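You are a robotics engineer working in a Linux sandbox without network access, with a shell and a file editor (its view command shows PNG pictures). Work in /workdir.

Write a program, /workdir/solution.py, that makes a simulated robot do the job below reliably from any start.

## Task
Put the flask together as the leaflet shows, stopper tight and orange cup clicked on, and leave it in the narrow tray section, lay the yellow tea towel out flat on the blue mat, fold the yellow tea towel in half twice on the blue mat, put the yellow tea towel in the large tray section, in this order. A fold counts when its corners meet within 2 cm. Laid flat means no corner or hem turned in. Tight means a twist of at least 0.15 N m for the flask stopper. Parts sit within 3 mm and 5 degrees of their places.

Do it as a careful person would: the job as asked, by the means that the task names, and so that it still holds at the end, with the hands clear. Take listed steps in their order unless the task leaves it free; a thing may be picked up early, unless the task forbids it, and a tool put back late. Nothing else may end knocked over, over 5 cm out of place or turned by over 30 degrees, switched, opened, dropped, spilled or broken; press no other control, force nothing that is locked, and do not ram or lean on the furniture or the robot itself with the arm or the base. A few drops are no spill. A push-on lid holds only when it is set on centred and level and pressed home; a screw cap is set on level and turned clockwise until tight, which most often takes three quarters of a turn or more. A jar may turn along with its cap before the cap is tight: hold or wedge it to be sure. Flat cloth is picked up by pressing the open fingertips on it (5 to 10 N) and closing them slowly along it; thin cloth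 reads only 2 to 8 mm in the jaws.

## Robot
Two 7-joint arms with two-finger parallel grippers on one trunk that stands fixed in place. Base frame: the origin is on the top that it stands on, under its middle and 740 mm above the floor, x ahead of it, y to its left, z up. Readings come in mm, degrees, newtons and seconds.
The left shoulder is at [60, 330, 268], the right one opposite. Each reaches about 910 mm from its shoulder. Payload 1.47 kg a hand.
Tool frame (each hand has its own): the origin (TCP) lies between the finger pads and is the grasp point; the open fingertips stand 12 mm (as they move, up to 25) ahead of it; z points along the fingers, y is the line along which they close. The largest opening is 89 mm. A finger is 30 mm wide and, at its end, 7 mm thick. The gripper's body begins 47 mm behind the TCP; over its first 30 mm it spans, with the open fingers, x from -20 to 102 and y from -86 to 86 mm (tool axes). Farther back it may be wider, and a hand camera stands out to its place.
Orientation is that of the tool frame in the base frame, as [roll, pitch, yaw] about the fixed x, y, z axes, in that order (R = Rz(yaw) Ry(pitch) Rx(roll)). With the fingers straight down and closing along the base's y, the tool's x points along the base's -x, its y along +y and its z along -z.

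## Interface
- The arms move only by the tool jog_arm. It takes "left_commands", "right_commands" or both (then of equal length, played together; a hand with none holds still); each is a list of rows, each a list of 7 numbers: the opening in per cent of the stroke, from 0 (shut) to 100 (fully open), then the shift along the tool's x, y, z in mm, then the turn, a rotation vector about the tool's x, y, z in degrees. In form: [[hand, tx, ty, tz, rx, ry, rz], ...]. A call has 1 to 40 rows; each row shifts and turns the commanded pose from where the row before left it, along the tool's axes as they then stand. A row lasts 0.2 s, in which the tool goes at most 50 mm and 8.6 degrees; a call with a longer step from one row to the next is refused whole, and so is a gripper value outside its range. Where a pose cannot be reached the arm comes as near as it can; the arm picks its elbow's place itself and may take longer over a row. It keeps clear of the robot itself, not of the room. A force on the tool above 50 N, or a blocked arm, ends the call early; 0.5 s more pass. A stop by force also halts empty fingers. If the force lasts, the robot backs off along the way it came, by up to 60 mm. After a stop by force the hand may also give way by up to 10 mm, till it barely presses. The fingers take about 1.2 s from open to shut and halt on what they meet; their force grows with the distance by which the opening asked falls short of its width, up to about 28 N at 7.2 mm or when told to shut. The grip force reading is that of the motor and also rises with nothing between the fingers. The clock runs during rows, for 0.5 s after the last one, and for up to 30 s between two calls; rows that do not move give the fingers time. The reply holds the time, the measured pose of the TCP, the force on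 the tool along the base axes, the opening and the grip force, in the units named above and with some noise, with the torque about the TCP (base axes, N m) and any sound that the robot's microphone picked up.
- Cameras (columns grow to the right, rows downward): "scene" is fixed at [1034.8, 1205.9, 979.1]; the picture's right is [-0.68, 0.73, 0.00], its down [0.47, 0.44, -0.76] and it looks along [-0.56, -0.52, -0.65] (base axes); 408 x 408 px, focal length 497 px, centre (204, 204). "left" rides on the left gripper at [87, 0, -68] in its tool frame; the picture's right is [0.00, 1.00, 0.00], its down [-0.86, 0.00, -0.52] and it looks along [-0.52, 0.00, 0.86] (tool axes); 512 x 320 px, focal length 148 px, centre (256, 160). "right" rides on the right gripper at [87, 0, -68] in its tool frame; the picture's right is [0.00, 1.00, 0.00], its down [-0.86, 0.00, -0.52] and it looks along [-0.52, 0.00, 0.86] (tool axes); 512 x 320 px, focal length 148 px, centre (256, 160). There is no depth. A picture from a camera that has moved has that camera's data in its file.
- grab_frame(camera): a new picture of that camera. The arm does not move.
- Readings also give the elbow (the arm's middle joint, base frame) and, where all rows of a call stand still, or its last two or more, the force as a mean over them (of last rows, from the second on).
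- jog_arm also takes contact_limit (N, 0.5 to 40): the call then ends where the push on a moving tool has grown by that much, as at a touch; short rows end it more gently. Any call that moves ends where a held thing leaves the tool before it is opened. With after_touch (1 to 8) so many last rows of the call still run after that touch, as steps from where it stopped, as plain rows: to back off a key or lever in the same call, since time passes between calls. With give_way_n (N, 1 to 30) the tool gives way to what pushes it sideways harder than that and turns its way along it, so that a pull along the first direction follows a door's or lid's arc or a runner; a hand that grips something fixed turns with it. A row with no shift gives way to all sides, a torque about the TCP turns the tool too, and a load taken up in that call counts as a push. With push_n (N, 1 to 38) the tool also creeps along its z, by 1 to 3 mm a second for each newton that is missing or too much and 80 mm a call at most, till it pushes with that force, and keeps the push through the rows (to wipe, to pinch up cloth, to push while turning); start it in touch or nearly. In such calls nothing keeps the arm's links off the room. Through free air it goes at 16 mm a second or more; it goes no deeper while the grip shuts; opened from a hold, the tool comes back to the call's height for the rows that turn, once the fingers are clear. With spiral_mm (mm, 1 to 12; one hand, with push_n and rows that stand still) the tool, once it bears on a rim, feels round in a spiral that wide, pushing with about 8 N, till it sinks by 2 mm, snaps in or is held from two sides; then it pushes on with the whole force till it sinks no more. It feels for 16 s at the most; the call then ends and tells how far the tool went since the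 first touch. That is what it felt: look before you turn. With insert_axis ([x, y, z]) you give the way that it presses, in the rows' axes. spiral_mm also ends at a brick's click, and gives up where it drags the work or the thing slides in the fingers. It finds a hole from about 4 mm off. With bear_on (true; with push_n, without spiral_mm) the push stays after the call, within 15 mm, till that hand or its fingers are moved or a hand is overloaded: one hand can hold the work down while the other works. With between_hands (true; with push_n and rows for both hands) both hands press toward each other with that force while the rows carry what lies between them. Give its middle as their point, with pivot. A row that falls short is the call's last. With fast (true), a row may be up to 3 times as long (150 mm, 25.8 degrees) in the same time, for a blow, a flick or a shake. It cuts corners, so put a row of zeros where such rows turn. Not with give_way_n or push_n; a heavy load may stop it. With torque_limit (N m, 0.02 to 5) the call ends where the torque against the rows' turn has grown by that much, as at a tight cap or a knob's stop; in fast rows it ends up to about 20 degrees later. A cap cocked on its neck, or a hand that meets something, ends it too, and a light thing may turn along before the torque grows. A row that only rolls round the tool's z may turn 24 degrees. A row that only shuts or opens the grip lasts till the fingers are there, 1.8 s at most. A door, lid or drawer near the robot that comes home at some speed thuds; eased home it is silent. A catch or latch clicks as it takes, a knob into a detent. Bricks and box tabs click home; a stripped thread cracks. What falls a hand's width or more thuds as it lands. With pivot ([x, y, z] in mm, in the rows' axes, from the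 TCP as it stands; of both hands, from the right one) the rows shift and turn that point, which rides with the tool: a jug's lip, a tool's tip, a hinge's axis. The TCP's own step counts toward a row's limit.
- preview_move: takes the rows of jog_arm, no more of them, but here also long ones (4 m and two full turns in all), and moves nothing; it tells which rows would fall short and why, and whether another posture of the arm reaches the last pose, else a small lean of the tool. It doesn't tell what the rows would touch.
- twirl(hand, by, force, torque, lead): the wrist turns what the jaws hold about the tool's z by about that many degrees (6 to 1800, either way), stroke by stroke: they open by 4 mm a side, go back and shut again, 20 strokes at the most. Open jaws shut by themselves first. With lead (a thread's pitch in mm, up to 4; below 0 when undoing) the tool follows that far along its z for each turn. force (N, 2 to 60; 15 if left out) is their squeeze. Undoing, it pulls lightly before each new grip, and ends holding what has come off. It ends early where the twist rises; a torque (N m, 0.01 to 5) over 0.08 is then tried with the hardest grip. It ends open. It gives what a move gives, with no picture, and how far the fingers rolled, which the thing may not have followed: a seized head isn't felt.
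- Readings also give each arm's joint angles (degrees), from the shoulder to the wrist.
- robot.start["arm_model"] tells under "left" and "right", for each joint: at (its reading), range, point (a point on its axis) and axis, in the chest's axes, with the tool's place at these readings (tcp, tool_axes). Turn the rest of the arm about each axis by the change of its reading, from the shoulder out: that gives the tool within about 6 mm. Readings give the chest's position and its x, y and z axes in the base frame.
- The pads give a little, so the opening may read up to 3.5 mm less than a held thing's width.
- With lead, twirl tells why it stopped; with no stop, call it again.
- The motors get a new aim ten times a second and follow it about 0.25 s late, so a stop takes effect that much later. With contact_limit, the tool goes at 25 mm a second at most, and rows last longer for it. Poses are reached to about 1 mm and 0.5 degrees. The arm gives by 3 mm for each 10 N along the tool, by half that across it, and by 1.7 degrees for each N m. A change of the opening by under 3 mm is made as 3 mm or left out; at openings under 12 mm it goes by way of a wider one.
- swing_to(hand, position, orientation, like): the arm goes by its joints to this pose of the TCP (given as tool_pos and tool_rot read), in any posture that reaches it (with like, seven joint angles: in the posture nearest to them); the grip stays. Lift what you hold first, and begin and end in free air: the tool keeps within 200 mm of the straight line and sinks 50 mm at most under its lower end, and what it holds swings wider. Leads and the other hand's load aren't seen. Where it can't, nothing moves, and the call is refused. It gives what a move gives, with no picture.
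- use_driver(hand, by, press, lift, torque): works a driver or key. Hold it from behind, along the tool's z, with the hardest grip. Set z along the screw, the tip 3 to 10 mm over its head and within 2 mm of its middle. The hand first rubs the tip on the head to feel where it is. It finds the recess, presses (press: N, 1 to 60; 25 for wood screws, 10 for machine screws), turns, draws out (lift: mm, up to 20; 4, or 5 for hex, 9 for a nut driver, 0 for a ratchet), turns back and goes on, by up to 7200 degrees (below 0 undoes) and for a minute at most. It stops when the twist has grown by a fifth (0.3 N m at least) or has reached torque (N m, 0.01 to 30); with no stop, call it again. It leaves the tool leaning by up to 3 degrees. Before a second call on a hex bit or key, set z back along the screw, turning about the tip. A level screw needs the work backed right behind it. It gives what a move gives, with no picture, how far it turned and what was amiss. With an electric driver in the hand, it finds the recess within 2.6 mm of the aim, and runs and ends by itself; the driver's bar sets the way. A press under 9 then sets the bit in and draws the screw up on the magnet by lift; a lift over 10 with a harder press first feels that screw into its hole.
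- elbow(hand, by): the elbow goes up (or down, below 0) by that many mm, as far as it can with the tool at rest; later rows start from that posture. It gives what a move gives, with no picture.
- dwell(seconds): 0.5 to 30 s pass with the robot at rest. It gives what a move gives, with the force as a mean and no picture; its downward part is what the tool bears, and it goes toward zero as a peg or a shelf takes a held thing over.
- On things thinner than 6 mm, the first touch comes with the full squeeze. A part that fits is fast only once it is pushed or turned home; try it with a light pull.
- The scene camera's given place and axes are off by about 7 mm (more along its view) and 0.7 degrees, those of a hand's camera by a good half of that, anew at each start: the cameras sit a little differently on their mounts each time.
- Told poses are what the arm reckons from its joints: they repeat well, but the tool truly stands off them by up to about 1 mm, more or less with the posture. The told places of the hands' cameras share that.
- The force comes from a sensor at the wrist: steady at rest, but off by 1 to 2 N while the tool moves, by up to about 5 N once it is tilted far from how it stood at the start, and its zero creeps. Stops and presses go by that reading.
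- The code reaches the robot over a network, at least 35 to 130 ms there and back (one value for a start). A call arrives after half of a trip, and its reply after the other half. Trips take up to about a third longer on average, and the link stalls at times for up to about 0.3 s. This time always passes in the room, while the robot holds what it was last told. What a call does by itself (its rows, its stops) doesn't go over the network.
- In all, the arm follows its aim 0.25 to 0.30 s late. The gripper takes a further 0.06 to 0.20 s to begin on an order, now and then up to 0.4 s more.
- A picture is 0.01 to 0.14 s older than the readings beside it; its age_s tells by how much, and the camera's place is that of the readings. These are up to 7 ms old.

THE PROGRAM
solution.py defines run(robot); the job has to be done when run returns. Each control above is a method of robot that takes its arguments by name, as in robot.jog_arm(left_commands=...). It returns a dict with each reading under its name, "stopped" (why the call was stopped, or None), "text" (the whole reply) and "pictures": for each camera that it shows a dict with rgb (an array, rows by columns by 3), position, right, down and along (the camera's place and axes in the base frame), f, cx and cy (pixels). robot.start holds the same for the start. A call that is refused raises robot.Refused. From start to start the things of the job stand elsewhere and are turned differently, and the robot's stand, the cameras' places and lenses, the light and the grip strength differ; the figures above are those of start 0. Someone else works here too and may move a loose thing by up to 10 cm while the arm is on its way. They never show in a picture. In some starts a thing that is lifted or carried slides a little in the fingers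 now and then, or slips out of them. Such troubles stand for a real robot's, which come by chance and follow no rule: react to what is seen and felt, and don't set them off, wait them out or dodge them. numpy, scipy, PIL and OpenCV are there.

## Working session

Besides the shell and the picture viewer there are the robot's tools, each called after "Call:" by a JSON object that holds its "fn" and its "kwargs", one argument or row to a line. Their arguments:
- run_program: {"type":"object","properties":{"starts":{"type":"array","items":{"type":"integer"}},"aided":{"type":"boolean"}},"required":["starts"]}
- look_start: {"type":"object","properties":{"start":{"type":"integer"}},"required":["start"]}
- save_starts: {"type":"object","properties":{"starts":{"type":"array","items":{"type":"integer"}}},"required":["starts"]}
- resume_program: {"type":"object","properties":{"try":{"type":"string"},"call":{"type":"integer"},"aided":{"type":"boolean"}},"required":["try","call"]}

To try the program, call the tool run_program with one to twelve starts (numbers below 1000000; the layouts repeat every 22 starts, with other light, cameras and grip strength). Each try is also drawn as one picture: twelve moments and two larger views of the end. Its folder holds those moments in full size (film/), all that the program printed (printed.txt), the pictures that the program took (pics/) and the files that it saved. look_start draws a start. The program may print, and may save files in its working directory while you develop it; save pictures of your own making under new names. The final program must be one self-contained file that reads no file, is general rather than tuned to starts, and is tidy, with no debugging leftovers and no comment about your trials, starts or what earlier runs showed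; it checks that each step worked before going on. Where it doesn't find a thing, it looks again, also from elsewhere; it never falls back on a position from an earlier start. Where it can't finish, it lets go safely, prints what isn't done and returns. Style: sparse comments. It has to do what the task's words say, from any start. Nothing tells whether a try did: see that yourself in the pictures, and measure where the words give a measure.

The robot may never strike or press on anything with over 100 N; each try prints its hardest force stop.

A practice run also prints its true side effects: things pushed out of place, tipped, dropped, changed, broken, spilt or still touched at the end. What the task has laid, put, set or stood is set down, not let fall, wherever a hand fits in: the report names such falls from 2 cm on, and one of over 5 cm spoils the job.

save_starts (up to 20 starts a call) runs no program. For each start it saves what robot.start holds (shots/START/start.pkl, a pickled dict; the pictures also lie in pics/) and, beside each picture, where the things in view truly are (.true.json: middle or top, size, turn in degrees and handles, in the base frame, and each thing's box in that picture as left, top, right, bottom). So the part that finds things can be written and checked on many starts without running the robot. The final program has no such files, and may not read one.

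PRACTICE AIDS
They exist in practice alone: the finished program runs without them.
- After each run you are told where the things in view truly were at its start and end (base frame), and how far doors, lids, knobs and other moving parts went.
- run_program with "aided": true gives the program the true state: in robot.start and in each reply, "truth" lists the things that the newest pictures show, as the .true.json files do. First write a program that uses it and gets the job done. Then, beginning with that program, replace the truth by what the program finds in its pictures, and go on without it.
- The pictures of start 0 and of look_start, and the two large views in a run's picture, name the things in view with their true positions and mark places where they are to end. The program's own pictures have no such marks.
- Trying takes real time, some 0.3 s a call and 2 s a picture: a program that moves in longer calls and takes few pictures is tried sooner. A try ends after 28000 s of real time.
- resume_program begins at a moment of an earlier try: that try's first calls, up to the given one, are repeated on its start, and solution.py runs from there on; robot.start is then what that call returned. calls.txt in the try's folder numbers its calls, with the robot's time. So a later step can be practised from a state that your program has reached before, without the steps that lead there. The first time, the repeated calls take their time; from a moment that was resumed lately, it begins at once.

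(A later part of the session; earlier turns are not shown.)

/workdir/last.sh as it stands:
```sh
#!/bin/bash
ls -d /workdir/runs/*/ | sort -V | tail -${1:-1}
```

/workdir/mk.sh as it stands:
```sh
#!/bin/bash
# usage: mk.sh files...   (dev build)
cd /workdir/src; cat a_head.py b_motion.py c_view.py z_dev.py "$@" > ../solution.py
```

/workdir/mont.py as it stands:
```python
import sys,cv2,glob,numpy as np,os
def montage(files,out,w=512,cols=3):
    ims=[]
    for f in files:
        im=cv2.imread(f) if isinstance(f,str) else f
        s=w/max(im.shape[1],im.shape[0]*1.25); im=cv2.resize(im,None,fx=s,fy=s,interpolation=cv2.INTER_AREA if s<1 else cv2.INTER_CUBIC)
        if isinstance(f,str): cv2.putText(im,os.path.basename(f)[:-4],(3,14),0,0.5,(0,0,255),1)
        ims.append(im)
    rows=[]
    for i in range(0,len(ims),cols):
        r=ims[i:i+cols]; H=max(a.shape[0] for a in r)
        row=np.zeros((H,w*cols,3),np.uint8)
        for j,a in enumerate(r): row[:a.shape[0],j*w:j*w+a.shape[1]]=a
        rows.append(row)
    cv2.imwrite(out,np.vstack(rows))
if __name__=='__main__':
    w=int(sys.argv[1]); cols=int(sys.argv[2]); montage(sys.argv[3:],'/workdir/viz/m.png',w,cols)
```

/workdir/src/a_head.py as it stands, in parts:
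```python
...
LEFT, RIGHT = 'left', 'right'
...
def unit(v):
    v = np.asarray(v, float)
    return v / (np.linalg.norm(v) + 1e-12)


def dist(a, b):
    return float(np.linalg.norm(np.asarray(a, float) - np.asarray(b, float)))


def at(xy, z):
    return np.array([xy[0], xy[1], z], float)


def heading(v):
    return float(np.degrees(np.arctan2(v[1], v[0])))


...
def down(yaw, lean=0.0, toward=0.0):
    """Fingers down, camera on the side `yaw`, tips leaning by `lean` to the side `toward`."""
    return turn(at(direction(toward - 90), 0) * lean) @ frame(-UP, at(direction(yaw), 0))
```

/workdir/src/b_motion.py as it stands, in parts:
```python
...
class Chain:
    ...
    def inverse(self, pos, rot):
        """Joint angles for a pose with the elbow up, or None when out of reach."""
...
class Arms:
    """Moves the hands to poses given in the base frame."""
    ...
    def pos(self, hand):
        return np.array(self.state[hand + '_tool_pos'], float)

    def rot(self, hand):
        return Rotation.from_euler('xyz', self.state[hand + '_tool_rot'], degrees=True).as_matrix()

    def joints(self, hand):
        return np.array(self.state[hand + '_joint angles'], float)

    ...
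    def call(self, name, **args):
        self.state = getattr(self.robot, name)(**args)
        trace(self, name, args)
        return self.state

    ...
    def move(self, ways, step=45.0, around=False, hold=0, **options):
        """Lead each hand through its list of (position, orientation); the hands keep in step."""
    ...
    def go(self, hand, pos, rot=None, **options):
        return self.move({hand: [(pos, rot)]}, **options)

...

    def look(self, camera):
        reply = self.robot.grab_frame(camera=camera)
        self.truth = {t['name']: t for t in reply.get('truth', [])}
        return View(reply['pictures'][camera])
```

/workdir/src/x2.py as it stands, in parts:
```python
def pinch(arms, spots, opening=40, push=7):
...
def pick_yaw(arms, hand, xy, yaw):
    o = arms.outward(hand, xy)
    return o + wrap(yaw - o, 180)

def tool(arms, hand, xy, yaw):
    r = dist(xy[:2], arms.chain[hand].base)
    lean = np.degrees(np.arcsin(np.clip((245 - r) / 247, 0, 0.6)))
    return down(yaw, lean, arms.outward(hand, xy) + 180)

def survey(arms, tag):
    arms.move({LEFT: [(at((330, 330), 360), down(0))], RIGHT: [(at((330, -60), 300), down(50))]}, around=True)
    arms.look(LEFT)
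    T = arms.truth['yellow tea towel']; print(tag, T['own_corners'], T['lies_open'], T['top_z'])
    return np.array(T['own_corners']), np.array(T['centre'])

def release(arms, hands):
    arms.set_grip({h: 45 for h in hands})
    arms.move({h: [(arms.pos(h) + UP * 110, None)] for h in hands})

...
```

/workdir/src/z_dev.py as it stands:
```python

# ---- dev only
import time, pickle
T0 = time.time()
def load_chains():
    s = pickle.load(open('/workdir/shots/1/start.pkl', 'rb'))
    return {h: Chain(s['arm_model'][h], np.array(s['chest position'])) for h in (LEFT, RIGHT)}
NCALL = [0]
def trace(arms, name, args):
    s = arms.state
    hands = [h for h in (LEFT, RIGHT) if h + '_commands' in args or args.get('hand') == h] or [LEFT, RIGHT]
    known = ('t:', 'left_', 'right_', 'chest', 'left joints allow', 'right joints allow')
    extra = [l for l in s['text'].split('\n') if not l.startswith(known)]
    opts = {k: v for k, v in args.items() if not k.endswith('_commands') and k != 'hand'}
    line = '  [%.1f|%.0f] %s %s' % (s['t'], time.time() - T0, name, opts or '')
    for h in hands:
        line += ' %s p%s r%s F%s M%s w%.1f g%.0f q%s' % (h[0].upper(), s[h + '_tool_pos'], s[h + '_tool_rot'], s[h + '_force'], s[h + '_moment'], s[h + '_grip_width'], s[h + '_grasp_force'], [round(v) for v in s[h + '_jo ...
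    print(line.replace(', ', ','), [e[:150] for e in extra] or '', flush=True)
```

```bash
cd /workdir; for d in $(./last.sh 4); do echo $d; grep -v '^  \[' $d/printed.txt; tail -3 $d/printed.txt | cut -c1-60; done; cat $(./last.sh 4 | head -1)/printed.txt | cut -c1-330;  python3 mont.py 400 4 $(for d in $(./last.sh 4); do ls $d/pics/*left.png | tail -n +2; done)
```

```text
/workdir/runs/006_start1/
start [[324.0, 290.0, 2.0], [247.0, 247.0, 6.0], [317.0, 298.0, 38.0], [418.0, 430.0, 2.0]] 0.24 62.0
first [[324.0, 290.0, 2.0], [247.0, 247.0, 6.0], [331.0, 313.0, 41.0], [420.0, 432.0, 2.0]] 0.24 63.0
second [[393.0, 510.0, 16.0], [292.0, 449.0, 2.0], [425.0, 149.0, 2.0], [343.0, 224.0, 20.0]] 0.4 32.0
{'name': 'yellow tea towel', 'centre': [444.0, 491.0, 125.0], 'corners': [[531.0, 347.0, -3.0], [499.0, 594.0, 122.0], [356.0, 520.0, 97.0], [328.0, 425.0, 3.0]], 'top_z': 319.0, 'own_corners': [[472.0, 609.0, 123.0], [448.0, 546.0, 292.0], [328.0, 425.0, 3.0], [531.0, 347.0, -3.0]], 'lies_open': 0.24}
third [[387.0, 589.0, 21.0], [188.0, 563.0, 1.0], [325.0, 428.0, 3.0], [533.0, 357.0, -9.0]] 0.36 52.0
  [80.8|198] jog_arm  R p[330.5,-59.7,300.9] r[-179.8,0.1,49
  [83.0|200] jog_arm  L p[329.9,330.4,359.7] r[-180.0,-0.1,0
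third [[387.0, 589.0, 21.0], [188.0, 563.0, 1.0], [325.0, 42
/workdir/runs/006_start2/
start [[256.0, 375.0, 2.0], [186.0, 320.0, 2.0], [237.0, 408.0, 27.0], [278.0, 554.0, 2.0]] 0.26 58.0
first [[414.0, 450.0, 6.0], [343.0, 508.0, 17.0], [306.0, 298.0, 2.0], [361.0, 62.0, 23.0]] 0.36 47.0
second [[210.0, 289.0, 3.0], [351.0, 97.0, 29.0], [393.0, 429.0, 14.0], [416.0, 480.0, 2.0]] 0.46 36.0
{'name': 'yellow tea towel', 'centre': [458.0, 300.0, 263.0], 'corners': [[508.0, 81.0, 267.0], [489.0, 527.0, 303.0], [445.0, 536.0, 300.0], [438.0, 80.0, 279.0]], 'top_z': 325.0, 'own_corners': [[454.0, 210.0, 117.0], [489.0, 68.0, 255.0], [427.0, 404.0, 137.0], [465.0, 535.0, 292.0]], 'lies_open': 0.24}
third [[339.0, 228.0, 2.0], [242.0, 83.0, 15.0], [348.0, 424.0, 11.0], [211.0, 546.0, 2.0]] 0.4 46.0
  [86.2|230] jog_arm  R p[330.6,-59.5,301.0] r[-179.9,0.2,50
  [88.4|232] jog_arm  L p[328.4,329.8,361.3] r[-179.9,0.0,-0
third [[339.0, 228.0, 2.0], [242.0, 83.0, 15.0], [348.0, 424
/workdir/runs/006_start3/
start [[264.0, 341.0, 2.0], [176.0, 303.0, 2.0], [242.0, 359.0, 56.0], [319.0, 497.0, 3.0]] 0.24 60.0
first [[441.0, 454.0, 2.0], [315.0, 521.0, 14.0], [311.0, 315.0, 2.0], [351.0, 101.0, 22.0]] 0.48 59.0
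second [[397.0, 301.0, 2.0], [346.0, 100.0, 17.0], [330.0, 443.0, 41.0], [372.0, 460.0, 2.0]] 0.38 46.0
{'name': 'yellow tea towel', 'centre': [477.0, 309.0, 268.0], 'corners': [[524.0, 536.0, 266.0], [456.0, 521.0, 299.0], [418.0, 115.0, 295.0], [506.0, 107.0, 301.0]], 'top_z': 329.0, 'own_corners': [[512.0, 280.0, 225.0], [473.0, 107.0, 304.0], [519.0, 361.0, 94.0], [524.0, 536.0, 266.0]], 'lies_open': 0.27}
third [[495.0, 573.0, 14.0], [531.0, 513.0, -115.0], [485.0, 588.0, 30.0], [239.0, 601.0, 16.0]] 0.29 41.0
  [88.1|236] jog_arm  R p[330.5,-59.5,301.1] r[-179.9,0.1,49
  [90.5|239] jog_arm  L p[329.7,330.3,360.0] r[179.9,0.1,-0.
third [[495.0, 573.0, 14.0], [531.0, 513.0, -115.0], [485.0,
/workdir/runs/006_start4/
start [[337.0, 373.0, 2.0], [263.0, 321.0, 2.0], [177.0, 523.0, 2.0], [395.0, 544.0, 2.0]] 0.32 55.0
first [[371.0, 537.0, 3.0], [332.0, 479.0, 10.0], [343.0, 86.0, 21.0], [392.0, 298.0, 2.0]] 0.36 38.0
second [[349.0, 85.0, 24.0], [369.0, 195.0, 2.0], [418.0, 517.0, 14.0], [362.0, 481.0, 15.0]] 0.48 39.0
{'name': 'yellow tea towel', 'centre': [439.0, 314.0, 232.0], 'corners': [[464.0, 85.0, 280.0], [472.0, 531.0, 304.0], [428.0, 552.0, 304.0], [436.0, 84.0, 252.0]], 'top_z': 315.0, 'own_corners': [[472.0, 96.0, 277.0], [439.0, 216.0, 73.0], [459.0, 536.0, 303.0], [442.0, 401.0, 102.0]], 'lies_open': 0.16}
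third [[311.0, 69.0, 3.0], [395.0, 223.0, 2.0], [329.0, 549.0, 2.0], [397.0, 385.0, 2.0]] 0.45 34.0
  [85.1|216] jog_arm  R p[329.7,-59.7,301.0] r[180.0,0.0,50.
  [87.2|217] jog_arm  L p[329.8,329.6,359.8] r[-180.0,0.1,0.
third [[311.0, 69.0, 3.0], [395.0, 223.0, 2.0], [329.0, 549.
  [3.8|3] jog_arm  L p[250.2,599.2,340.2] r[-179.9,0.2,60.0] F[0.0,0.0,0.1] M[-0.01,0.0,0.0] w88.7 g0 q[-55,-29,0,125,0,84,5] R p[329.7,-60.2,300.2] r[179.9,-0.3,49.8] F[0.0,0.0,-0.6] M[0.0,-0.01,0.0] w88.7 g0 q[34,-20,10,124,3,75,-8] 
  [6.2|4] jog_arm  L p[329.1,330.2,359.3] r[-179.6,-0.2,-0.3] F[0.0,0.2,0.1] M[-0.04,0.0,0.0] w88.7 g0 q[-29,-43,18,130,12,92,-15] R p[329.9,-59.9,300.3] r[-179.7,0.1,50.0] F[0.1,-0.2,0.3] M[0.03,0.01,0.0] w88.7 g0 q[34,-19,10,124,4,75,-8] 
start [[324.0, 290.0, 2.0], [247.0, 247.0, 6.0], [317.0, 298.0, 38.0], [418.0, 430.0, 2.0]] 0.24 62.0
  [8.1|7] jog_arm  L p[402.1,414.7,130.0] r[179.5,-0.2,-46.4] F[-0.2,0.0,0.3] M[-0.01,-0.04,0.0] w40.5 g0 q[-22,-14,8,149,3,45,-63] 
  [9.4|8] jog_arm  L p[402.3,414.6,33.8] r[179.9,0.1,-46.8] F[-0.3,-0.1,0.1] M[0.01,-0.05,0.01] w40.5 g0 q[-22,2,8,153,-1,25,-60] 
  [11.2|13] jog_arm {'push_n': 7} L p[402.8,415.9,27.0] r[179.8,0.2,-46.8] F[-1.7,-0.6,8.2] M[-0.07,0.22,0.0] w41.1 g1 q[-22,4,8,153,-1,24,-60] 
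  [12.8|18] jog_arm {'push_n': 7} L p[402.4,414.7,28.7] r[-179.9,0.3,-47.2] F[-0.3,0.0,0.9] M[0.01,0.02,0.01] w0.0 g16 q[-22,3,8,153,-2,24,-60] ['stopped in row 2 (left hand): the held thing left the tool; the commanded pose is now the measured one']
  [16.9|24] jog_arm  L p[349.1,559.6,529.3] r[180.0,-0.1,-0.2] F[-0.1,-0.1,0.0] M[0.02,-0.02,0.0] w0.0 g17 q[-35,-8,-3,74,0,114,-38] 
  [21.9|30] jog_arm  L p[351.4,90.1,40.2] r[-179.7,-0.2,-0.1] F[0.1,0.2,-0.1] M[-0.04,0.02,0.0] w0.0 g16 q[-24,10,61,148,-19,29,54] 
  [23.3|32] jog_arm  L p[351.2,91.1,40.3] r[-179.8,-0.2,-0.1] F[0.0,0.0,0.0] M[-0.01,0.0,0.0] w44.9 g0 q[-24,10,61,148,-19,29,53] 
  [24.6|33] jog_arm  L p[351.4,90.6,150.6] r[-179.9,-0.4,-0.1] F[0.2,0.1,-0.2] M[-0.02,0.01,0.01] w44.9 g0 q[-19,-22,57,142,23,52,22] 
  [26.8|36] jog_arm  L p[330.4,330.5,360.2] r[179.9,-0.2,-0.1] F[0.1,0.2,0.5] M[-0.02,0.02,0.0] w44.9 g0 q[-22,-42,14,129,9,92,-12] R p[329.8,-60.0,300.0] r[-180.0,0.1,50.0] F[0.0,-0.1,0.0] M[0.01,0.0,0.0] w88.7 g0 q[34,-19,10,124,3,75,-8] 
first [[324.0, 290.0, 2.0], [247.0, 247.0, 6.0], [331.0, 313.0, 41.0], [420.0, 432.0, 2.0]] 0.24 63.0
  [28.8|38] jog_arm  L p[402.7,417.3,129.5] r[179.5,0.3,-46.6] F[0.2,0.1,0.1] M[-0.01,0.01,0.0] w40.1 g0 q[-17,-13,3,148,1,46,-62] 
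  [30.1|40] jog_arm  L p[404.1,417.7,33.6] r[179.9,0.1,-46.5] F[0.3,0.1,0.3] M[-0.04,0.02,0.0] w40.1 g0 q[-17,2,3,153,0,25,-60] 
  [31.9|45] jog_arm {'push_n': 7} L p[404.6,417.5,27.5] r[179.9,-0.1,-46.6] F[-0.9,-0.7,5.5] M[-0.12,0.1,-0.01] w40.5 g0 q[-17,4,3,153,0,24,-61] 
  [38.6|63] jog_arm {'push_n': 7} L p[404.1,416.9,28.2] r[179.8,0.0,-46.6] F[-2.2,-0.7,6.0] M[-0.03,0.05,0.0] w3.7 g7 q[-17,4,3,153,0,24,-61] 
  [42.6|76] jog_arm  L p[347.4,557.7,527.4] r[-179.5,-0.1,0.0] F[-0.1,0.0,-0.3] M[0.0,-0.03,-0.01] w3.1 g6 q[-29,-9,-8,75,-2,113,-37] 
  [47.6|94] jog_arm  L p[352.0,88.3,42.1] r[-179.5,-0.1,0.0] F[0.0,0.3,0.1] M[0.0,-0.01,-0.01] w3.1 g6 q[-16,8,54,147,-15,29,51] 
  [49.0|99] jog_arm  L p[351.9,88.7,42.0] r[-179.5,-0.1,0.0] F[0.0,0.0,0.0] M[-0.01,-0.01,0.0] w44.5 g0 q[-16,8,54,147,-15,29,50] 
  [50.3|102] jog_arm  L p[351.7,88.7,152.7] r[-179.6,-0.3,-0.1] F[-0.2,0.1,0.4] M[-0.02,-0.04,0.01] w44.5 g0 q[-14,-19,52,142,18,51,25] 
  [52.5|104] jog_arm  L p[329.7,330.6,359.6] r[179.8,-0.2,0.0] F[-0.3,-0.8,0.3] M[0.1,-0.08,0.01] w44.5 g0 q[-20,-42,12,130,8,91,-10] R p[329.8,-59.9,300.1] r[-180.0,0.1,50.0] F[-0.2,-0.2,0.1] M[0.03,-0.03,0.0] w88.7 g0 q[34,-19,10,124,3,75,-8] 
second [[393.0, 510.0, 16.0], [292.0, 449.0, 2.0], [425.0, 149.0, 2.0], [343.0, 224.0, 20.0]] 0.4 32.0
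  [54.1|106] jog_arm  L p[296.3,427.6,250.2] r[179.7,0.0,0.0] F[-0.1,-0.1,0.0] M[0.02,-0.02,0.0] w44.5 g0 q[-24,-45,1,150,1,75,-23] 
  [56.5|109] jog_arm  L p[297.0,427.9,129.7] r[-179.8,0.1,12.9] F[-0.4,-0.1,0.0] M[0.01,-0.06,0.01] w39.4 g0 q[-27,-37,5,166,4,51,-12] R p[339.0,245.7,130.5] r[-179.9,0.1,12.0] F[0.6,0.3,0.2] M[-0.04,0.06,0.01] w39.4 g0 q[53,40,16,78,-11,64,58] 
  [57.8|111] jog_arm  L p[297.8,427.9,34.5] r[-179.9,0.1,12.9] F[0.0,0.0,0.3] M[0.0,-0.01,0.0] w39.4 g0 q[-27,-15,6,172,3,24,-12] R p[337.5,246.2,34.2] r[-180.0,-0.2,12.6] F[0.2,-0.4,0.3] M[0.07,0.02,0.0] w39.4 g0 q[54,47,14,82,-14,52,59] 
  [59.6|119] jog_arm {'push_n': 7} L p[297.6,428.1,27.5] r[-180.0,0.0,12.8] F[-1.2,-1.2,7.2] M[-0.13,0.01,-0.03] w40.1 g1 q[-27,-13,6,172,3,21,-12] R p[337.8,246.4,28.8] r[-179.9,-0.2,12.6] F[-1.5,-2.2,7.2] M[-0.09,0.04,-0.01] w40.1 g1 q[54,48,14,82,-14,52,59] 
  [66.6|151] jog_arm {'push_n': 7} L p[299.2,427.5,28.8] r[179.9,-0.1,12.9] F[0.5,-2.8,7.0] M[-0.06,0.0,0.06] w3.1 g20 q[-27,-13,5,172,4,22,-12] R p[339.2,246.9,29.2] r[-180.0,-0.2,12.6] F[-0.1,-2.6,8.1] M[-0.06,0.1,0.01] w1.4 g2 q[54,48,14,82,-14,52,59] 
  [69.4|165] jog_arm  L p[458.3,535.8,325.5] r[-179.9,0.1,13.1] F[-0.2,-0.1,-0.6] M[0.01,-0.04,0.01] w2.7 g20 q[-28,-6,0,108,0,78,-14] R p[458.1,103.3,324.6] r[179.9,0.0,12.5] F[-0.1,-0.5,-0.3] M[0.08,-0.02,0.01] w0.3 g0 q[38,24,14,70,-6,87,38] ['stopped in row 12 (right hand): the held thing left the tool; the commanded pose is
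{'name': 'yellow tea towel', 'centre': [444.0, 491.0, 125.0], 'corners': [[531.0, 347.0, -3.0], [499.0, 594.0, 122.0], [356.0, 520.0, 97.0], [328.0, 425.0, 3.0]], 'top_z': 319.0, 'own_corners': [[472.0, 609.0, 123.0], [448.0, 546.0, 292.0], [328.0, 425.0, 3.0], [531.0, 347.0, -3.0]], 'lies_open': 0.24}
  [71.0|170] jog_arm  L p[459.9,542.7,330.1] r[-179.9,0.0,13.1] F[-0.1,-0.2,-0.4] M[0.03,-0.02,0.0] w2.7 g20 q[-28,-5,0,106,0,79,-15] R p[460.3,97.3,329.8] r[179.9,0.0,12.6] F[0.2,-0.3,0.0] M[0.05,0.03,0.0] w0.3 g0 q[37,24,14,70,-6,87,38] 
  [72.4|174] jog_arm  L p[460.3,550.2,329.9] r[-179.9,0.0,13.1] F[-0.1,-0.4,-0.6] M[0.05,-0.03,0.0] w2.7 g20 q[-28,-4,0,105,0,79,-16] R p[459.8,90.2,329.8] r[179.9,0.0,12.6] F[-0.2,0.2,-0.2] M[-0.02,-0.02,0.01] w0.3 g0 q[36,22,14,72,-5,87,37] 
  [76.1|190] jog_arm  L p[199.9,543.8,40.3] r[-179.9,0.0,13.1] F[0.2,-0.3,0.0] M[0.03,-0.01,0.01] w2.7 g20 q[-43,-18,-18,172,-12,26,-35] R p[199.9,95.0,40.6] r[179.8,-0.1,12.5] F[0.0,0.0,-0.1] M[0.01,0.01,0.0] w0.3 g0 q[51,16,20,133,-10,32,67] 
  [77.5|194] jog_arm  L p[199.4,543.6,40.2] r[-179.9,0.0,13.1] F[0.0,-0.2,-0.1] M[0.03,0.0,0.0] w44.9 g0 q[-43,-18,-18,172,-12,26,-35] R p[199.7,95.0,40.3] r[179.9,-0.1,12.6] F[0.0,-0.2,-0.2] M[0.03,0.0,0.01] w45.2 g0 q[51,16,20,133,-10,32,67] 
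  [78.7|197] jog_arm  L p[199.5,544.0,150.8] r[-179.8,-0.1,13.1] F[-0.1,-0.1,-0.2] M[0.0,-0.02,0.0] w44.9 g0 q[-45,-41,-13,164,-10,56,-36] R p[199.8,94.8,150.1] r[180.0,-0.1,12.6] F[0.1,-0.2,-0.4] M[0.04,0.01,0.01] w45.2 g0 q[49,2,23,129,-1,50,60] 
  [80.8|198] jog_arm  R p[330.5,-59.7,300.9] r[-179.8,0.1,49.8] F[-0.3,0.1,-0.2] M[-0.01,-0.04,0.01] w45.2 g0 q[39,-19,5,124,2,75,-6] 
  [83.0|200] jog_arm  L p[329.9,330.4,359.7] r[-180.0,-0.1,0.2] F[-0.3,-0.5,-0.1] M[0.06,-0.05,0.01] w44.9 g0 q[-24,-42,15,129,10,92,-12] R p[330.4,-59.8,299.8] r[179.8,-0.1,50.3] F[-0.1,-0.3,-0.5] M[0.04,-0.02,0.01] w45.2 g0 q[39,-19,5,124,2,75,-7] 
third [[387.0, 589.0, 21.0], [188.0, 563.0, 1.0], [325.0, 428.0, 3.0], [533.0, 357.0, -9.0]] 0.36 52.0
```

View /workdir/viz/m.png

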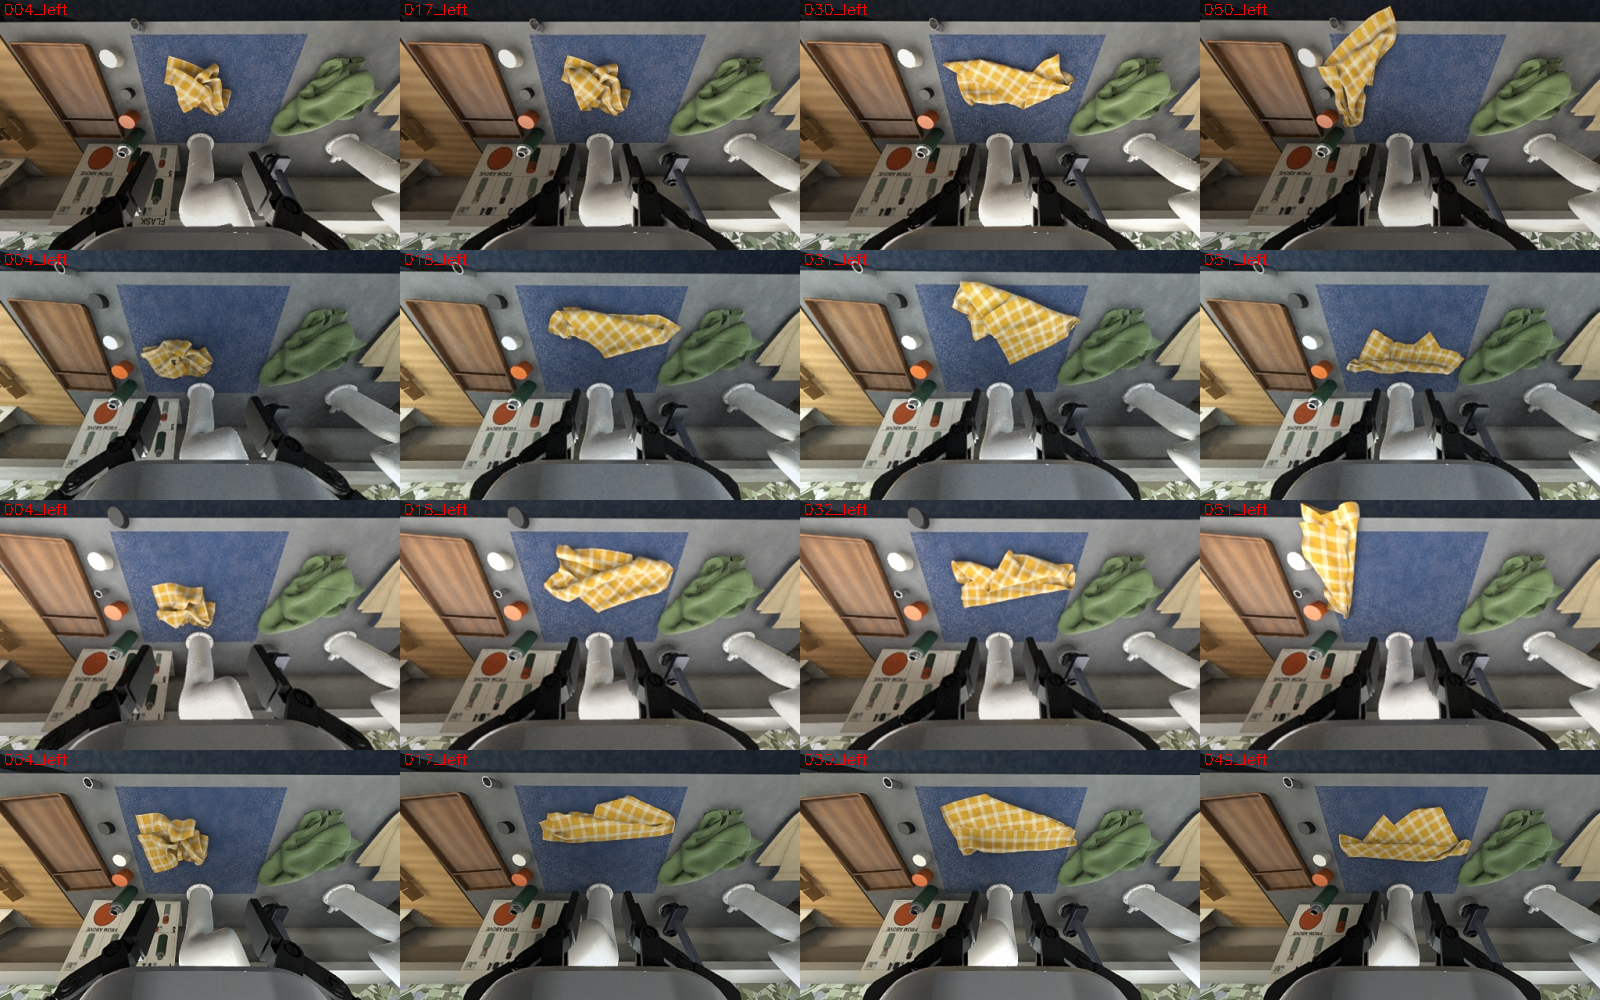

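```bash
cd /workdir; grep -o '^  \[[0-9.]*\|L p\[[^]]*\]\|w[0-9.]* g[0-9]* q\[[^]]*\]' runs/006_start4/printed.txt | awk '/^  \[/{printf "\n%s",$0;n=0;next}{if(n<2)printf " %s",$0;n++}' | head -32; echo; python3 - <<'E'
import cv2
im=cv2.imread('/workdir/runs/005_start1/pics/015_left.png')
im2=cv2.imread('/workdir/runs/006_start4/pics/049_left.png')
a=cv2.resize(im[40:250,200:512],None,fx=3,fy=3,interpolation=cv2.INTER_CUBIC)
b=cv2.resize(im2[40:166,170:357],None,fx=5,fy=5,interpolation=cv2.INTER_CUBIC)
import numpy as np
cv2.imwrite('/workdir/viz/a.png',np.hstack([a,b]))
E
tail -3 runs/006_start4/calls.txt; which gcc g++ cc clang
```

```text
  [3.8 L p[250.3,599.5,340.1] w88.8 g0 q[-57,-29,2,126,1,83,4]
  [6.0 L p[329.1,330.0,361.3] w88.8 g0 q[-30,-43,18,129,13,93,-16]
  [8.2 L p[192.9,507.9,129.5] w40.3 g0 q[-56,-41,3,167,2,59,-9]
  [9.4 L p[193.0,508.3,34.5] w40.3 g0 q[-56,-20,4,174,2,31,-8]
  [11.2 L p[192.8,507.7,27.0] w40.8 g1 q[-56,-18,3,174,2,29,-8]
  [17.8 L p[193.2,508.3,27.9] w2.9 g6 q[-56,-18,3,174,2,29,-8]
  [21.8 L p[349.6,560.5,528.0] w2.9 g5 q[-40,-8,1,74,0,114,-38]
  [26.7 L p[351.3,90.7,40.4] w2.9 g6 q[-30,12,66,147,-23,30,56]
  [28.1 L p[351.1,90.8,40.3] w45.1 g0 q[-30,12,66,148,-23,30,56]
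  [29.4 L p[350.8,89.9,149.7] w45.1 g0 q[-78,24,119,142,-26,53,60]
  [31.6 L p[329.1,330.0,360.6] w45.1 g0 q[-109,60,144,126,-31,106,42]
  [33.6 L p[369.6,515.8,129.4] w40.0 g0 q[-122,77,106,141,-69,90,18]
  [35.0 L p[370.0,514.9,34.6] w40.0 g0 q[-121,80,90,144,-84,82,21]
  [36.8 L p[370.9,515.2,27.9] w40.3 g1 q[-121,80,89,144,-85,81,20]
  [43.4 L p[371.1,515.1,28.4] w3.2 g12 q[-121,80,89,144,-85,81,20]
  [47.1 L p[350.5,559.5,528.3] w3.2 g11 q[-107,41,128,70,-43,130,-1]
  [52.2 L p[350.8,88.2,41.4] w3.5 g12 q[-39,21,75,146,-38,35,67]
  [53.8 L p[350.9,88.2,41.5] w45.6 g0 q[-39,21,75,146,-38,35,67]
  [54.9 L p[350.7,88.6,151.7] w45.6 g0 q[-71,29,114,141,-32,56,65]
  [57.1 L p[330.5,329.2,361.0] w45.6 g0 q[-105,62,144,126,-33,108,45]
  [59.1 L p[411.2,497.5,250.0] w45.6 g0 q[-109,71,119,124,-57,101,24]
  [60.9 L p[411.7,495.5,129.5] w39.7 g0 q[-110,80,105,135,-72,94,9]
  [62.1 L p[411.3,496.5,34.3] w39.7 g0 q[-111,84,91,139,-86,86,10]
  [63.9 L p[411.3,496.6,26.3] w39.7 g1 q[-111,84,89,138,-87,86,9]
  [70.9 L p[411.8,495.5,27.1] w2.9 g7 q[-111,84,89,139,-86,85,9]
  [73.8 L p[459.1,535.2,327.8] w2.4 g7 q[-99,62,118,102,-55,108,-3]
  [75.3 L p[459.8,542.0,329.7] w2.9 g7 q[-99,61,117,101,-55,108,-4]
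  [76.7 L p[459.5,550.6,330.4] w3.2 g9 q[-98,62,117,100,-56,109,-4]
  [80.5 L p[310.2,540.2,97.9] w2.9 g7 q[-136,83,104,149,-75,91,-6]
  [82.1 L p[310.4,539.4,98.0] w44.8 g0 q[-136,83,104,149,-75,91,-6]
  [83.3 L p[309.6,539.7,208.5] w44.8 g0 q[-134,78,122,140,-58,100,-7]

37 87.2 s jog_arm
38 87.2 s grab_frame
39 87.3 s grab_framewhich: no gcc in (/usr/local/sbin:/usr/local/bin:/usr/sbin:/usr/bin:/sbin:/bin)
which: no g++ in (/usr/local/sbin:/usr/local/bin:/usr/sbin:/usr/bin:/sbin:/bin)
which: no cc in (/usr/local/sbin:/usr/local/bin:/usr/sbin:/usr/bin:/sbin:/bin)
which: no clang in (/usr/local/sbin:/usr/local/bin:/usr/sbin:/usr/bin:/sbin:/bin)
```

View /workdir/viz/a.png

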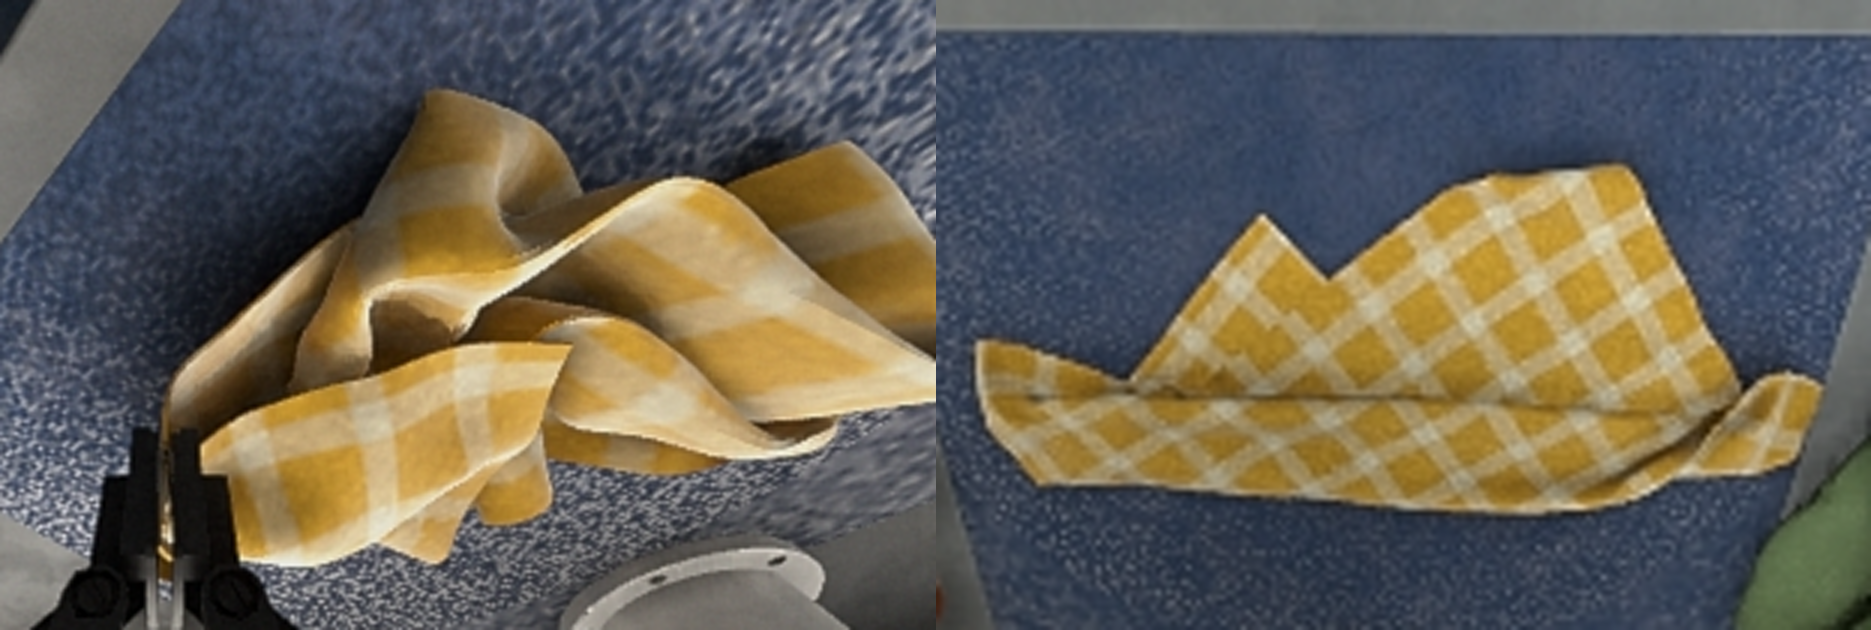

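```bash
cd /workdir; python3 - <<'E'
s=open('src/z_dev.py').read()
s=s.replace("T0 = time.time()","T0 = time.time()\nimport os\nLOG = open('trace.txt', 'a')\nSTART = int(os.getcwd().split('start')[-1].split('_')[0]) if 'start' in os.getcwd() else 0\ndef log(*a):\n    print(*a, file=LOG, flush=True)")
s=s.replace("    print(line.replace(', ', ','), [e[:150] for e in extra] or '', flush=True)","    log(line.replace(', ', ','), [e[:150] for e in extra] or '')")
s=s.replace("[round(v) for v in s[h + '_joint angles']])","[round(v) for v in s[h + '_joint angles']])").replace("s[h + '_tool_rot'], s[h + '_force'], s[h + '_moment']","[round(v) for v in s[h + '_tool_rot']], s[h + '_force'], s[h + '_moment'][2]")
open('src/z_dev.py','w').write(s)
s=open('src/b_motion.py').read()
s=s.replace('''    def look(self, camera):''','''    def swing(self, hand, pos, rot):
        """Go by the joints to a pose, ending with the elbow up."""
        like = self.chain[hand].inverse(np.asarray(pos, float), rot)
        if like is None:
            return False
        angles = Rotation.from_matrix(rot).as_euler('xyz', degrees=True)
        try:
            self.call('swing_to', hand=hand, position=[float(v) for v in pos],
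                      orientation=[float(v) for v in angles], like=[float(v) for v in like])
        except self.robot.Refused as why:
            log('refused', why)
            return False
        return dist(self.pos(hand), pos) < 6

    def tidy(self, hand):
        if abs(self.joints(hand)[2]) > 35:
            self.swing(hand, self.pos(hand), self.rot(hand))

    def look(self, camera):''')
open('src/b_motion.py','w').write(s)
E
sed -n '1,/^def lay_one/p' src/x2.py | head -n -1 > src/x3.py; cat >> src/x3.py <<'E'
def tw(arms):
    T = arms.truth['yellow tea towel']; log(T['own_corners'], T['lies_open'], T['top_z'])

def run(robot):
    arms = Arms(robot)
    arms.tidy(LEFT)
    c, m = survey(arms, 'start')
    spots = {}
    for h, j in ((RIGHT, 0), (LEFT, 3)):
        d = unit((m - c[j])[:2]); xy = c[j][:2] + 20 * d
        spots[h] = xy, tool(arms, h, xy, pick_yaw(arms, h, xy, heading(d) + 90))
    pinch(arms, spots, opening=30)
    def both(x, z, span, mid=325):
        return {LEFT: (at((x, mid + span / 2), z), None), RIGHT: (at((x, mid - span / 2), z), None)}
    def way(*pts): return {h: [p[h] for p in pts] for h in (LEFT, RIGHT)}
    arms.move(way(both(400, 200, 300), both(480, 350, 320)), hold=1)
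    arms.move(way(both(480, 350, 440)), step=5, contact_limit=3)
    span = arms.pos(LEFT)[1] - arms.pos(RIGHT)[1] - 4
    arms.look('scene'); tw(arms)
    arms.move(way(both(510, 310, span), both(400, 260, span), both(300, 170, span), both(220, 70, span), both(185, 35, span)), step=30)
    arms.look(LEFT); arms.look(RIGHT); tw(arms)
    release(arms, [LEFT, RIGHT])
    arms.go(RIGHT, at((330, -60), 300), down(50), around=True)
    c, m = survey(arms, 'third')
    arms.look('scene')
    arms.go(LEFT, at((340, 330), 230), down(0))
    arms.look(LEFT)
E
./mk.sh x3.py
```

```text
(no output)
```

Call:
{"fn": "resume_program", "kwargs": {
  "try": "006_start4",
  "call": 39,
  "aided": true
}}

```text
start 4: the program ran to its end; ended at 122 s after 21 calls; force stops 0; side effects: none; picture: runs/007_start4/film.png
truly, at the start (base frame, mm): narrow tray section top [147.0, 817.0, 6.0], turned 95.0 degrees; flask body middle [84.0, 646.0, 68.0], turned -161.0 degrees; tea strainer middle [474.0, 630.0, 21.0], turned -133.0 degrees; white cup middle [248.0, 626.0, 20.0], turned 17.0 degrees; flask stopper middle [356.0, 645.0, 16.0], turned -67.0 degrees; orange cup middle [169.0, 645.0, 26.0], turned 98.0 degrees; yellow tea towel middle [300.0, 405.0, 18.0], its own corners [[337.0, 373.0, 2.0], [263.0, 321.0, 2.0], [177.0, 523.0, 2.0], [395.0, 544.0, 2.0]], 32% lying open; blue mat top [267.0, 327.0, 1.0], turned 90.0 degrees; large tray section top [316.0, 831.0, 6.0], turned 95.0 degrees; flask leaflet middle [-75.0, 638.0, 133.0], turned 89.0 degrees; picnic tray middle [274.0, 827.0, 14.0], turned 95.0 degrees; green shorts middle [281.0, -72.0, 30.0], its own corners (two of the hem, then the upper outer ends) [[232.0, -30.0, 1.0], [252.0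, -138.0, 1.0], [270.0, -158.0, 35.0], [178.0, -68.0, 2.0]], the middle of its top edge [308.0, -154.0, 49.0], 23% lying open
truly, at the end (base frame, mm): narrow tray section top [147.0, 817.0, 6.0], turned 95.0 degrees; flask body middle [84.0, 646.0, 68.0], turned -161.0 degrees; tea strainer middle [474.0, 630.0, 21.0], turned -133.0 degrees; white cup middle [248.0, 626.0, 20.0], turned 17.0 degrees; flask stopper middle [356.0, 645.0, 16.0], turned -67.0 degrees; orange cup middle [169.0, 645.0, 26.0], turned 98.0 degrees; yellow tea towel middle [213.0, 355.0, 10.0], its own corners [[192.0, 143.0, 2.0], [258.0, 324.0, 2.0], [359.0, 508.0, 2.0], [196.0, 528.0, 4.0]], 38% lying open; blue mat top [267.0, 327.0, 1.0], turned 90.0 degrees; large tray section top [316.0, 831.0, 6.0], turned 95.0 degrees; green shorts middle [281.0, -72.0, 30.0], its own corners (two of the hem, then the upper outer ends) [[232.0, -30.0, 1.0], [252.0, -138.0, 1.0], [270.0, -158.0, 35.0], [178.0, -68.0, 2.0]], the middle of its top edge [308.0, -154.0, 49.0], 23% lying open
start [[311.0, 69.0, 3.0], [395.0, 223.0, 2.0], [329.0, 549.0, 2.0], [397.0, 385.0, 2.0]] 0.45 34.0
third [[192.0, 143.0, 2.0], [258.0, 324.0, 2.0], [359.0, 508.0, 2.0], [196.0, 528.0, 4.0]] 0.38 36.0
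```

```bash
cd /workdir; d=$(./last.sh); echo $d; cut -c1-300 $d/trace.txt;  python3 mont.py 512 3 $(ls $d/pics/*.png | tail -n 6)
```

```text
/workdir/runs/007_start4/
  [91.3|248] swing_to {'position': [330.0,329.7,359.7],'orientation': [-179.99999999999997,0.09999999999999377,0.0],'like': [0.07068322789281398,-39.83807619668056,0.0,129.41597919141674,0.0017111748865124303,90.53212174900614,0.0817490527638256]} L p[330.2,330.0,359.6] r[180,0,0] F[-0.1,-0.3,0.8] M
  [92.1|249] jog_arm  L p[330.2,330.0,359.4] r[-180,0,0] F[-0.1,-0.1,0.9] M0.0 w44.8 g0 q[0,-40,0,129,0,90,0] R p[329.6,-59.9,300.7] r[180,0,50] F[0.1,0.3,-0.5] M0.0 w44.8 g0 q[36,-19,8,124,2,75,-7] ['hardest press of base, trunk or arm so far: 45 N', 'stops so far: 1']
  [94.1|252] jog_arm  L p[380.9,373.3,130.5] r[180,0,-53] F[0.3,0.1,0.7] M0.01 w30.1 g0 q[10,-21,-18,154,-9,46,-54] R p[310.0,89.1,129.1] r[180,0,3] F[0.2,0.0,-0.5] M0.01 w29.6 g0 q[40,11,19,121,-5,49,60] ['hardest press of base, trunk or arm so far: 45 N', 'stops so far: 1']
  [95.3|254] jog_arm  L p[381.8,373.1,33.9] r[180,0,-52] F[-0.6,0.0,0.5] M0.01 w30.1 g0 q[13,-3,-21,158,-2,24,-58] R p[310.3,88.9,34.9] r[180,0,3] F[0.5,0.3,-0.2] M0.01 w29.6 g0 q[42,22,17,124,-11,35,64] ['hardest press of base, trunk or arm so far: 45 N', 'stops so far: 1']
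  [97.1|259] jog_arm {'push_n': 7} L p[382.0,372.7,27.5] r[180,0,-52] F[-2.4,2.0,6.3] M-0.02 w30.1 g0 q[13,-1,-21,159,-1,22,-59] R p[310.0,90.8,27.7] r[-180,0,3] F[-1.6,-0.2,6.9] M0.03 w30.4 g0 q[43,24,16,124,-11,33,64] ['hardest press of base, trunk or arm so far: 45 N', 'stops so far: 1']
  [103.9|289] jog_arm {'push_n': 7} L p[383.6,372.9,27.7] r[-180,0,-53] F[-0.4,0.7,5.8] M-0.03 w1.6 g28 q[13,-1,-20,159,-1,22,-59] R p[310.6,91.1,27.4] r[-179,0,3] F[-0.6,0.6,6.8] M0.0 w3.2 g5 q[42,24,16,124,-11,33,64] ['hardest press of base, trunk or arm so far: 45 N', 'stops so far: 1']
  [106.5|303] jog_arm  L p[478.7,484.4,346.8] r[180,0,-53] F[0.1,-0.2,0.2] M-0.03 w1.6 g28 q[7,-7,-25,104,-3,82,-70] R p[473.6,164.8,335.0] r[-180,0,3] F[0.4,0.2,-0.5] M0.0 w2.9 g5 q[47,52,12,22,-10,106,50] ['right hand out of reach, approached as far as the arm can: row 9 (row 9: the arm is stretch
  [108.6|313] jog_arm {'contact_limit': 3} L p[479.4,510.2,348.8] r[180,0,-52] F[-0.3,-2.1,0.6] M0.0 w1.6 g28 q[5,-5,-27,102,-2,82,-74] R p[476.3,139.3,342.8] r[-180,0,3] F[0.1,2.3,-0.5] M-0.02 w3.2 g5 q[45,38,8,45,-4,97,48] ['hardest press of base, trunk or arm so far: 45 N', 'stops so far: 1', "st
[[477.0, 138.0, 317.0], [451.0, 328.0, 189.0], [418.0, 500.0, 107.0], [482.0, 529.0, 316.0]] 0.14 334.0
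  [113.1|335] jog_arm  L p[184.9,510.6,34.8] r[-180,0,-53] F[-0.2,-2.7,0.6] M-0.01 w1.6 g28 q[-26,-30,-44,177,-41,32,-82] R p[185.9,139.6,35.4] r[-180,0,3] F[0.8,2.5,1.1] M-0.01 w3.2 g6 q[60,22,15,125,-9,34,79] ['hardest press of base, trunk or arm so far: 45 N', 'stops so far: 1']
[[186.0, 139.0, 9.0], [258.0, 325.0, 2.0], [359.0, 508.0, 2.0], [190.0, 527.0, 4.0]] 0.35 35.0
  [114.8|343] jog_arm  L p[185.1,511.0,34.4] r[-180,0,-52] F[-0.4,0.2,0.4] M0.0 w44.8 g0 q[-26,-29,-44,177,-41,31,-82] R p[186.8,138.6,34.1] r[-180,0,3] F[0.6,0.0,-0.1] M0.01 w44.5 g0 q[60,22,14,125,-10,34,79] ['hardest press of base, trunk or arm so far: 45 N', 'stops so far: 1']
  [115.9|347] jog_arm  L p[185.3,511.2,143.9] r[-180,0,-53] F[-0.3,0.3,0.4] M-0.01 w44.8 g0 q[-26,-57,-31,169,-29,66,-84] R p[186.2,138.3,143.7] r[-180,0,3] F[0.1,0.3,-0.5] M0.0 w44.5 g0 q[58,9,17,121,-4,50,75] ['hardest press of base, trunk or arm so far: 45 N', 'stops so far: 1']
  [118.1|349] jog_arm  R p[331.0,-59.4,300.3] r[-180,0,50] F[0.1,0.5,-0.6] M0.01 w44.5 g0 q[44,-18,0,124,0,75,-6] ['hardest press of base, trunk or arm so far: 45 N', 'stops so far: 1']
  [120.4|351] jog_arm  L p[329.2,329.7,361.3] r[180,0,0] F[-0.2,0.0,0.3] M-0.02 w44.8 g0 q[-17,-41,11,129,7,92,-9] R p[330.4,-59.9,300.3] r[180,0,50] F[0.3,0.4,-0.3] M0.0 w44.5 g0 q[44,-19,1,124,0,74,-5] ['hardest press of base, trunk or arm so far: 45 N', 'stops so far: 1']
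  [121.7|353] jog_arm  L p[339.9,330.2,229.4] r[180,0,0] F[-0.4,-0.2,0.0] M-0.01 w44.8 g0 q[-16,-40,13,150,9,70,-9] ['hardest press of base, trunk or arm so far: 45 N', 'stops so far: 1']
```

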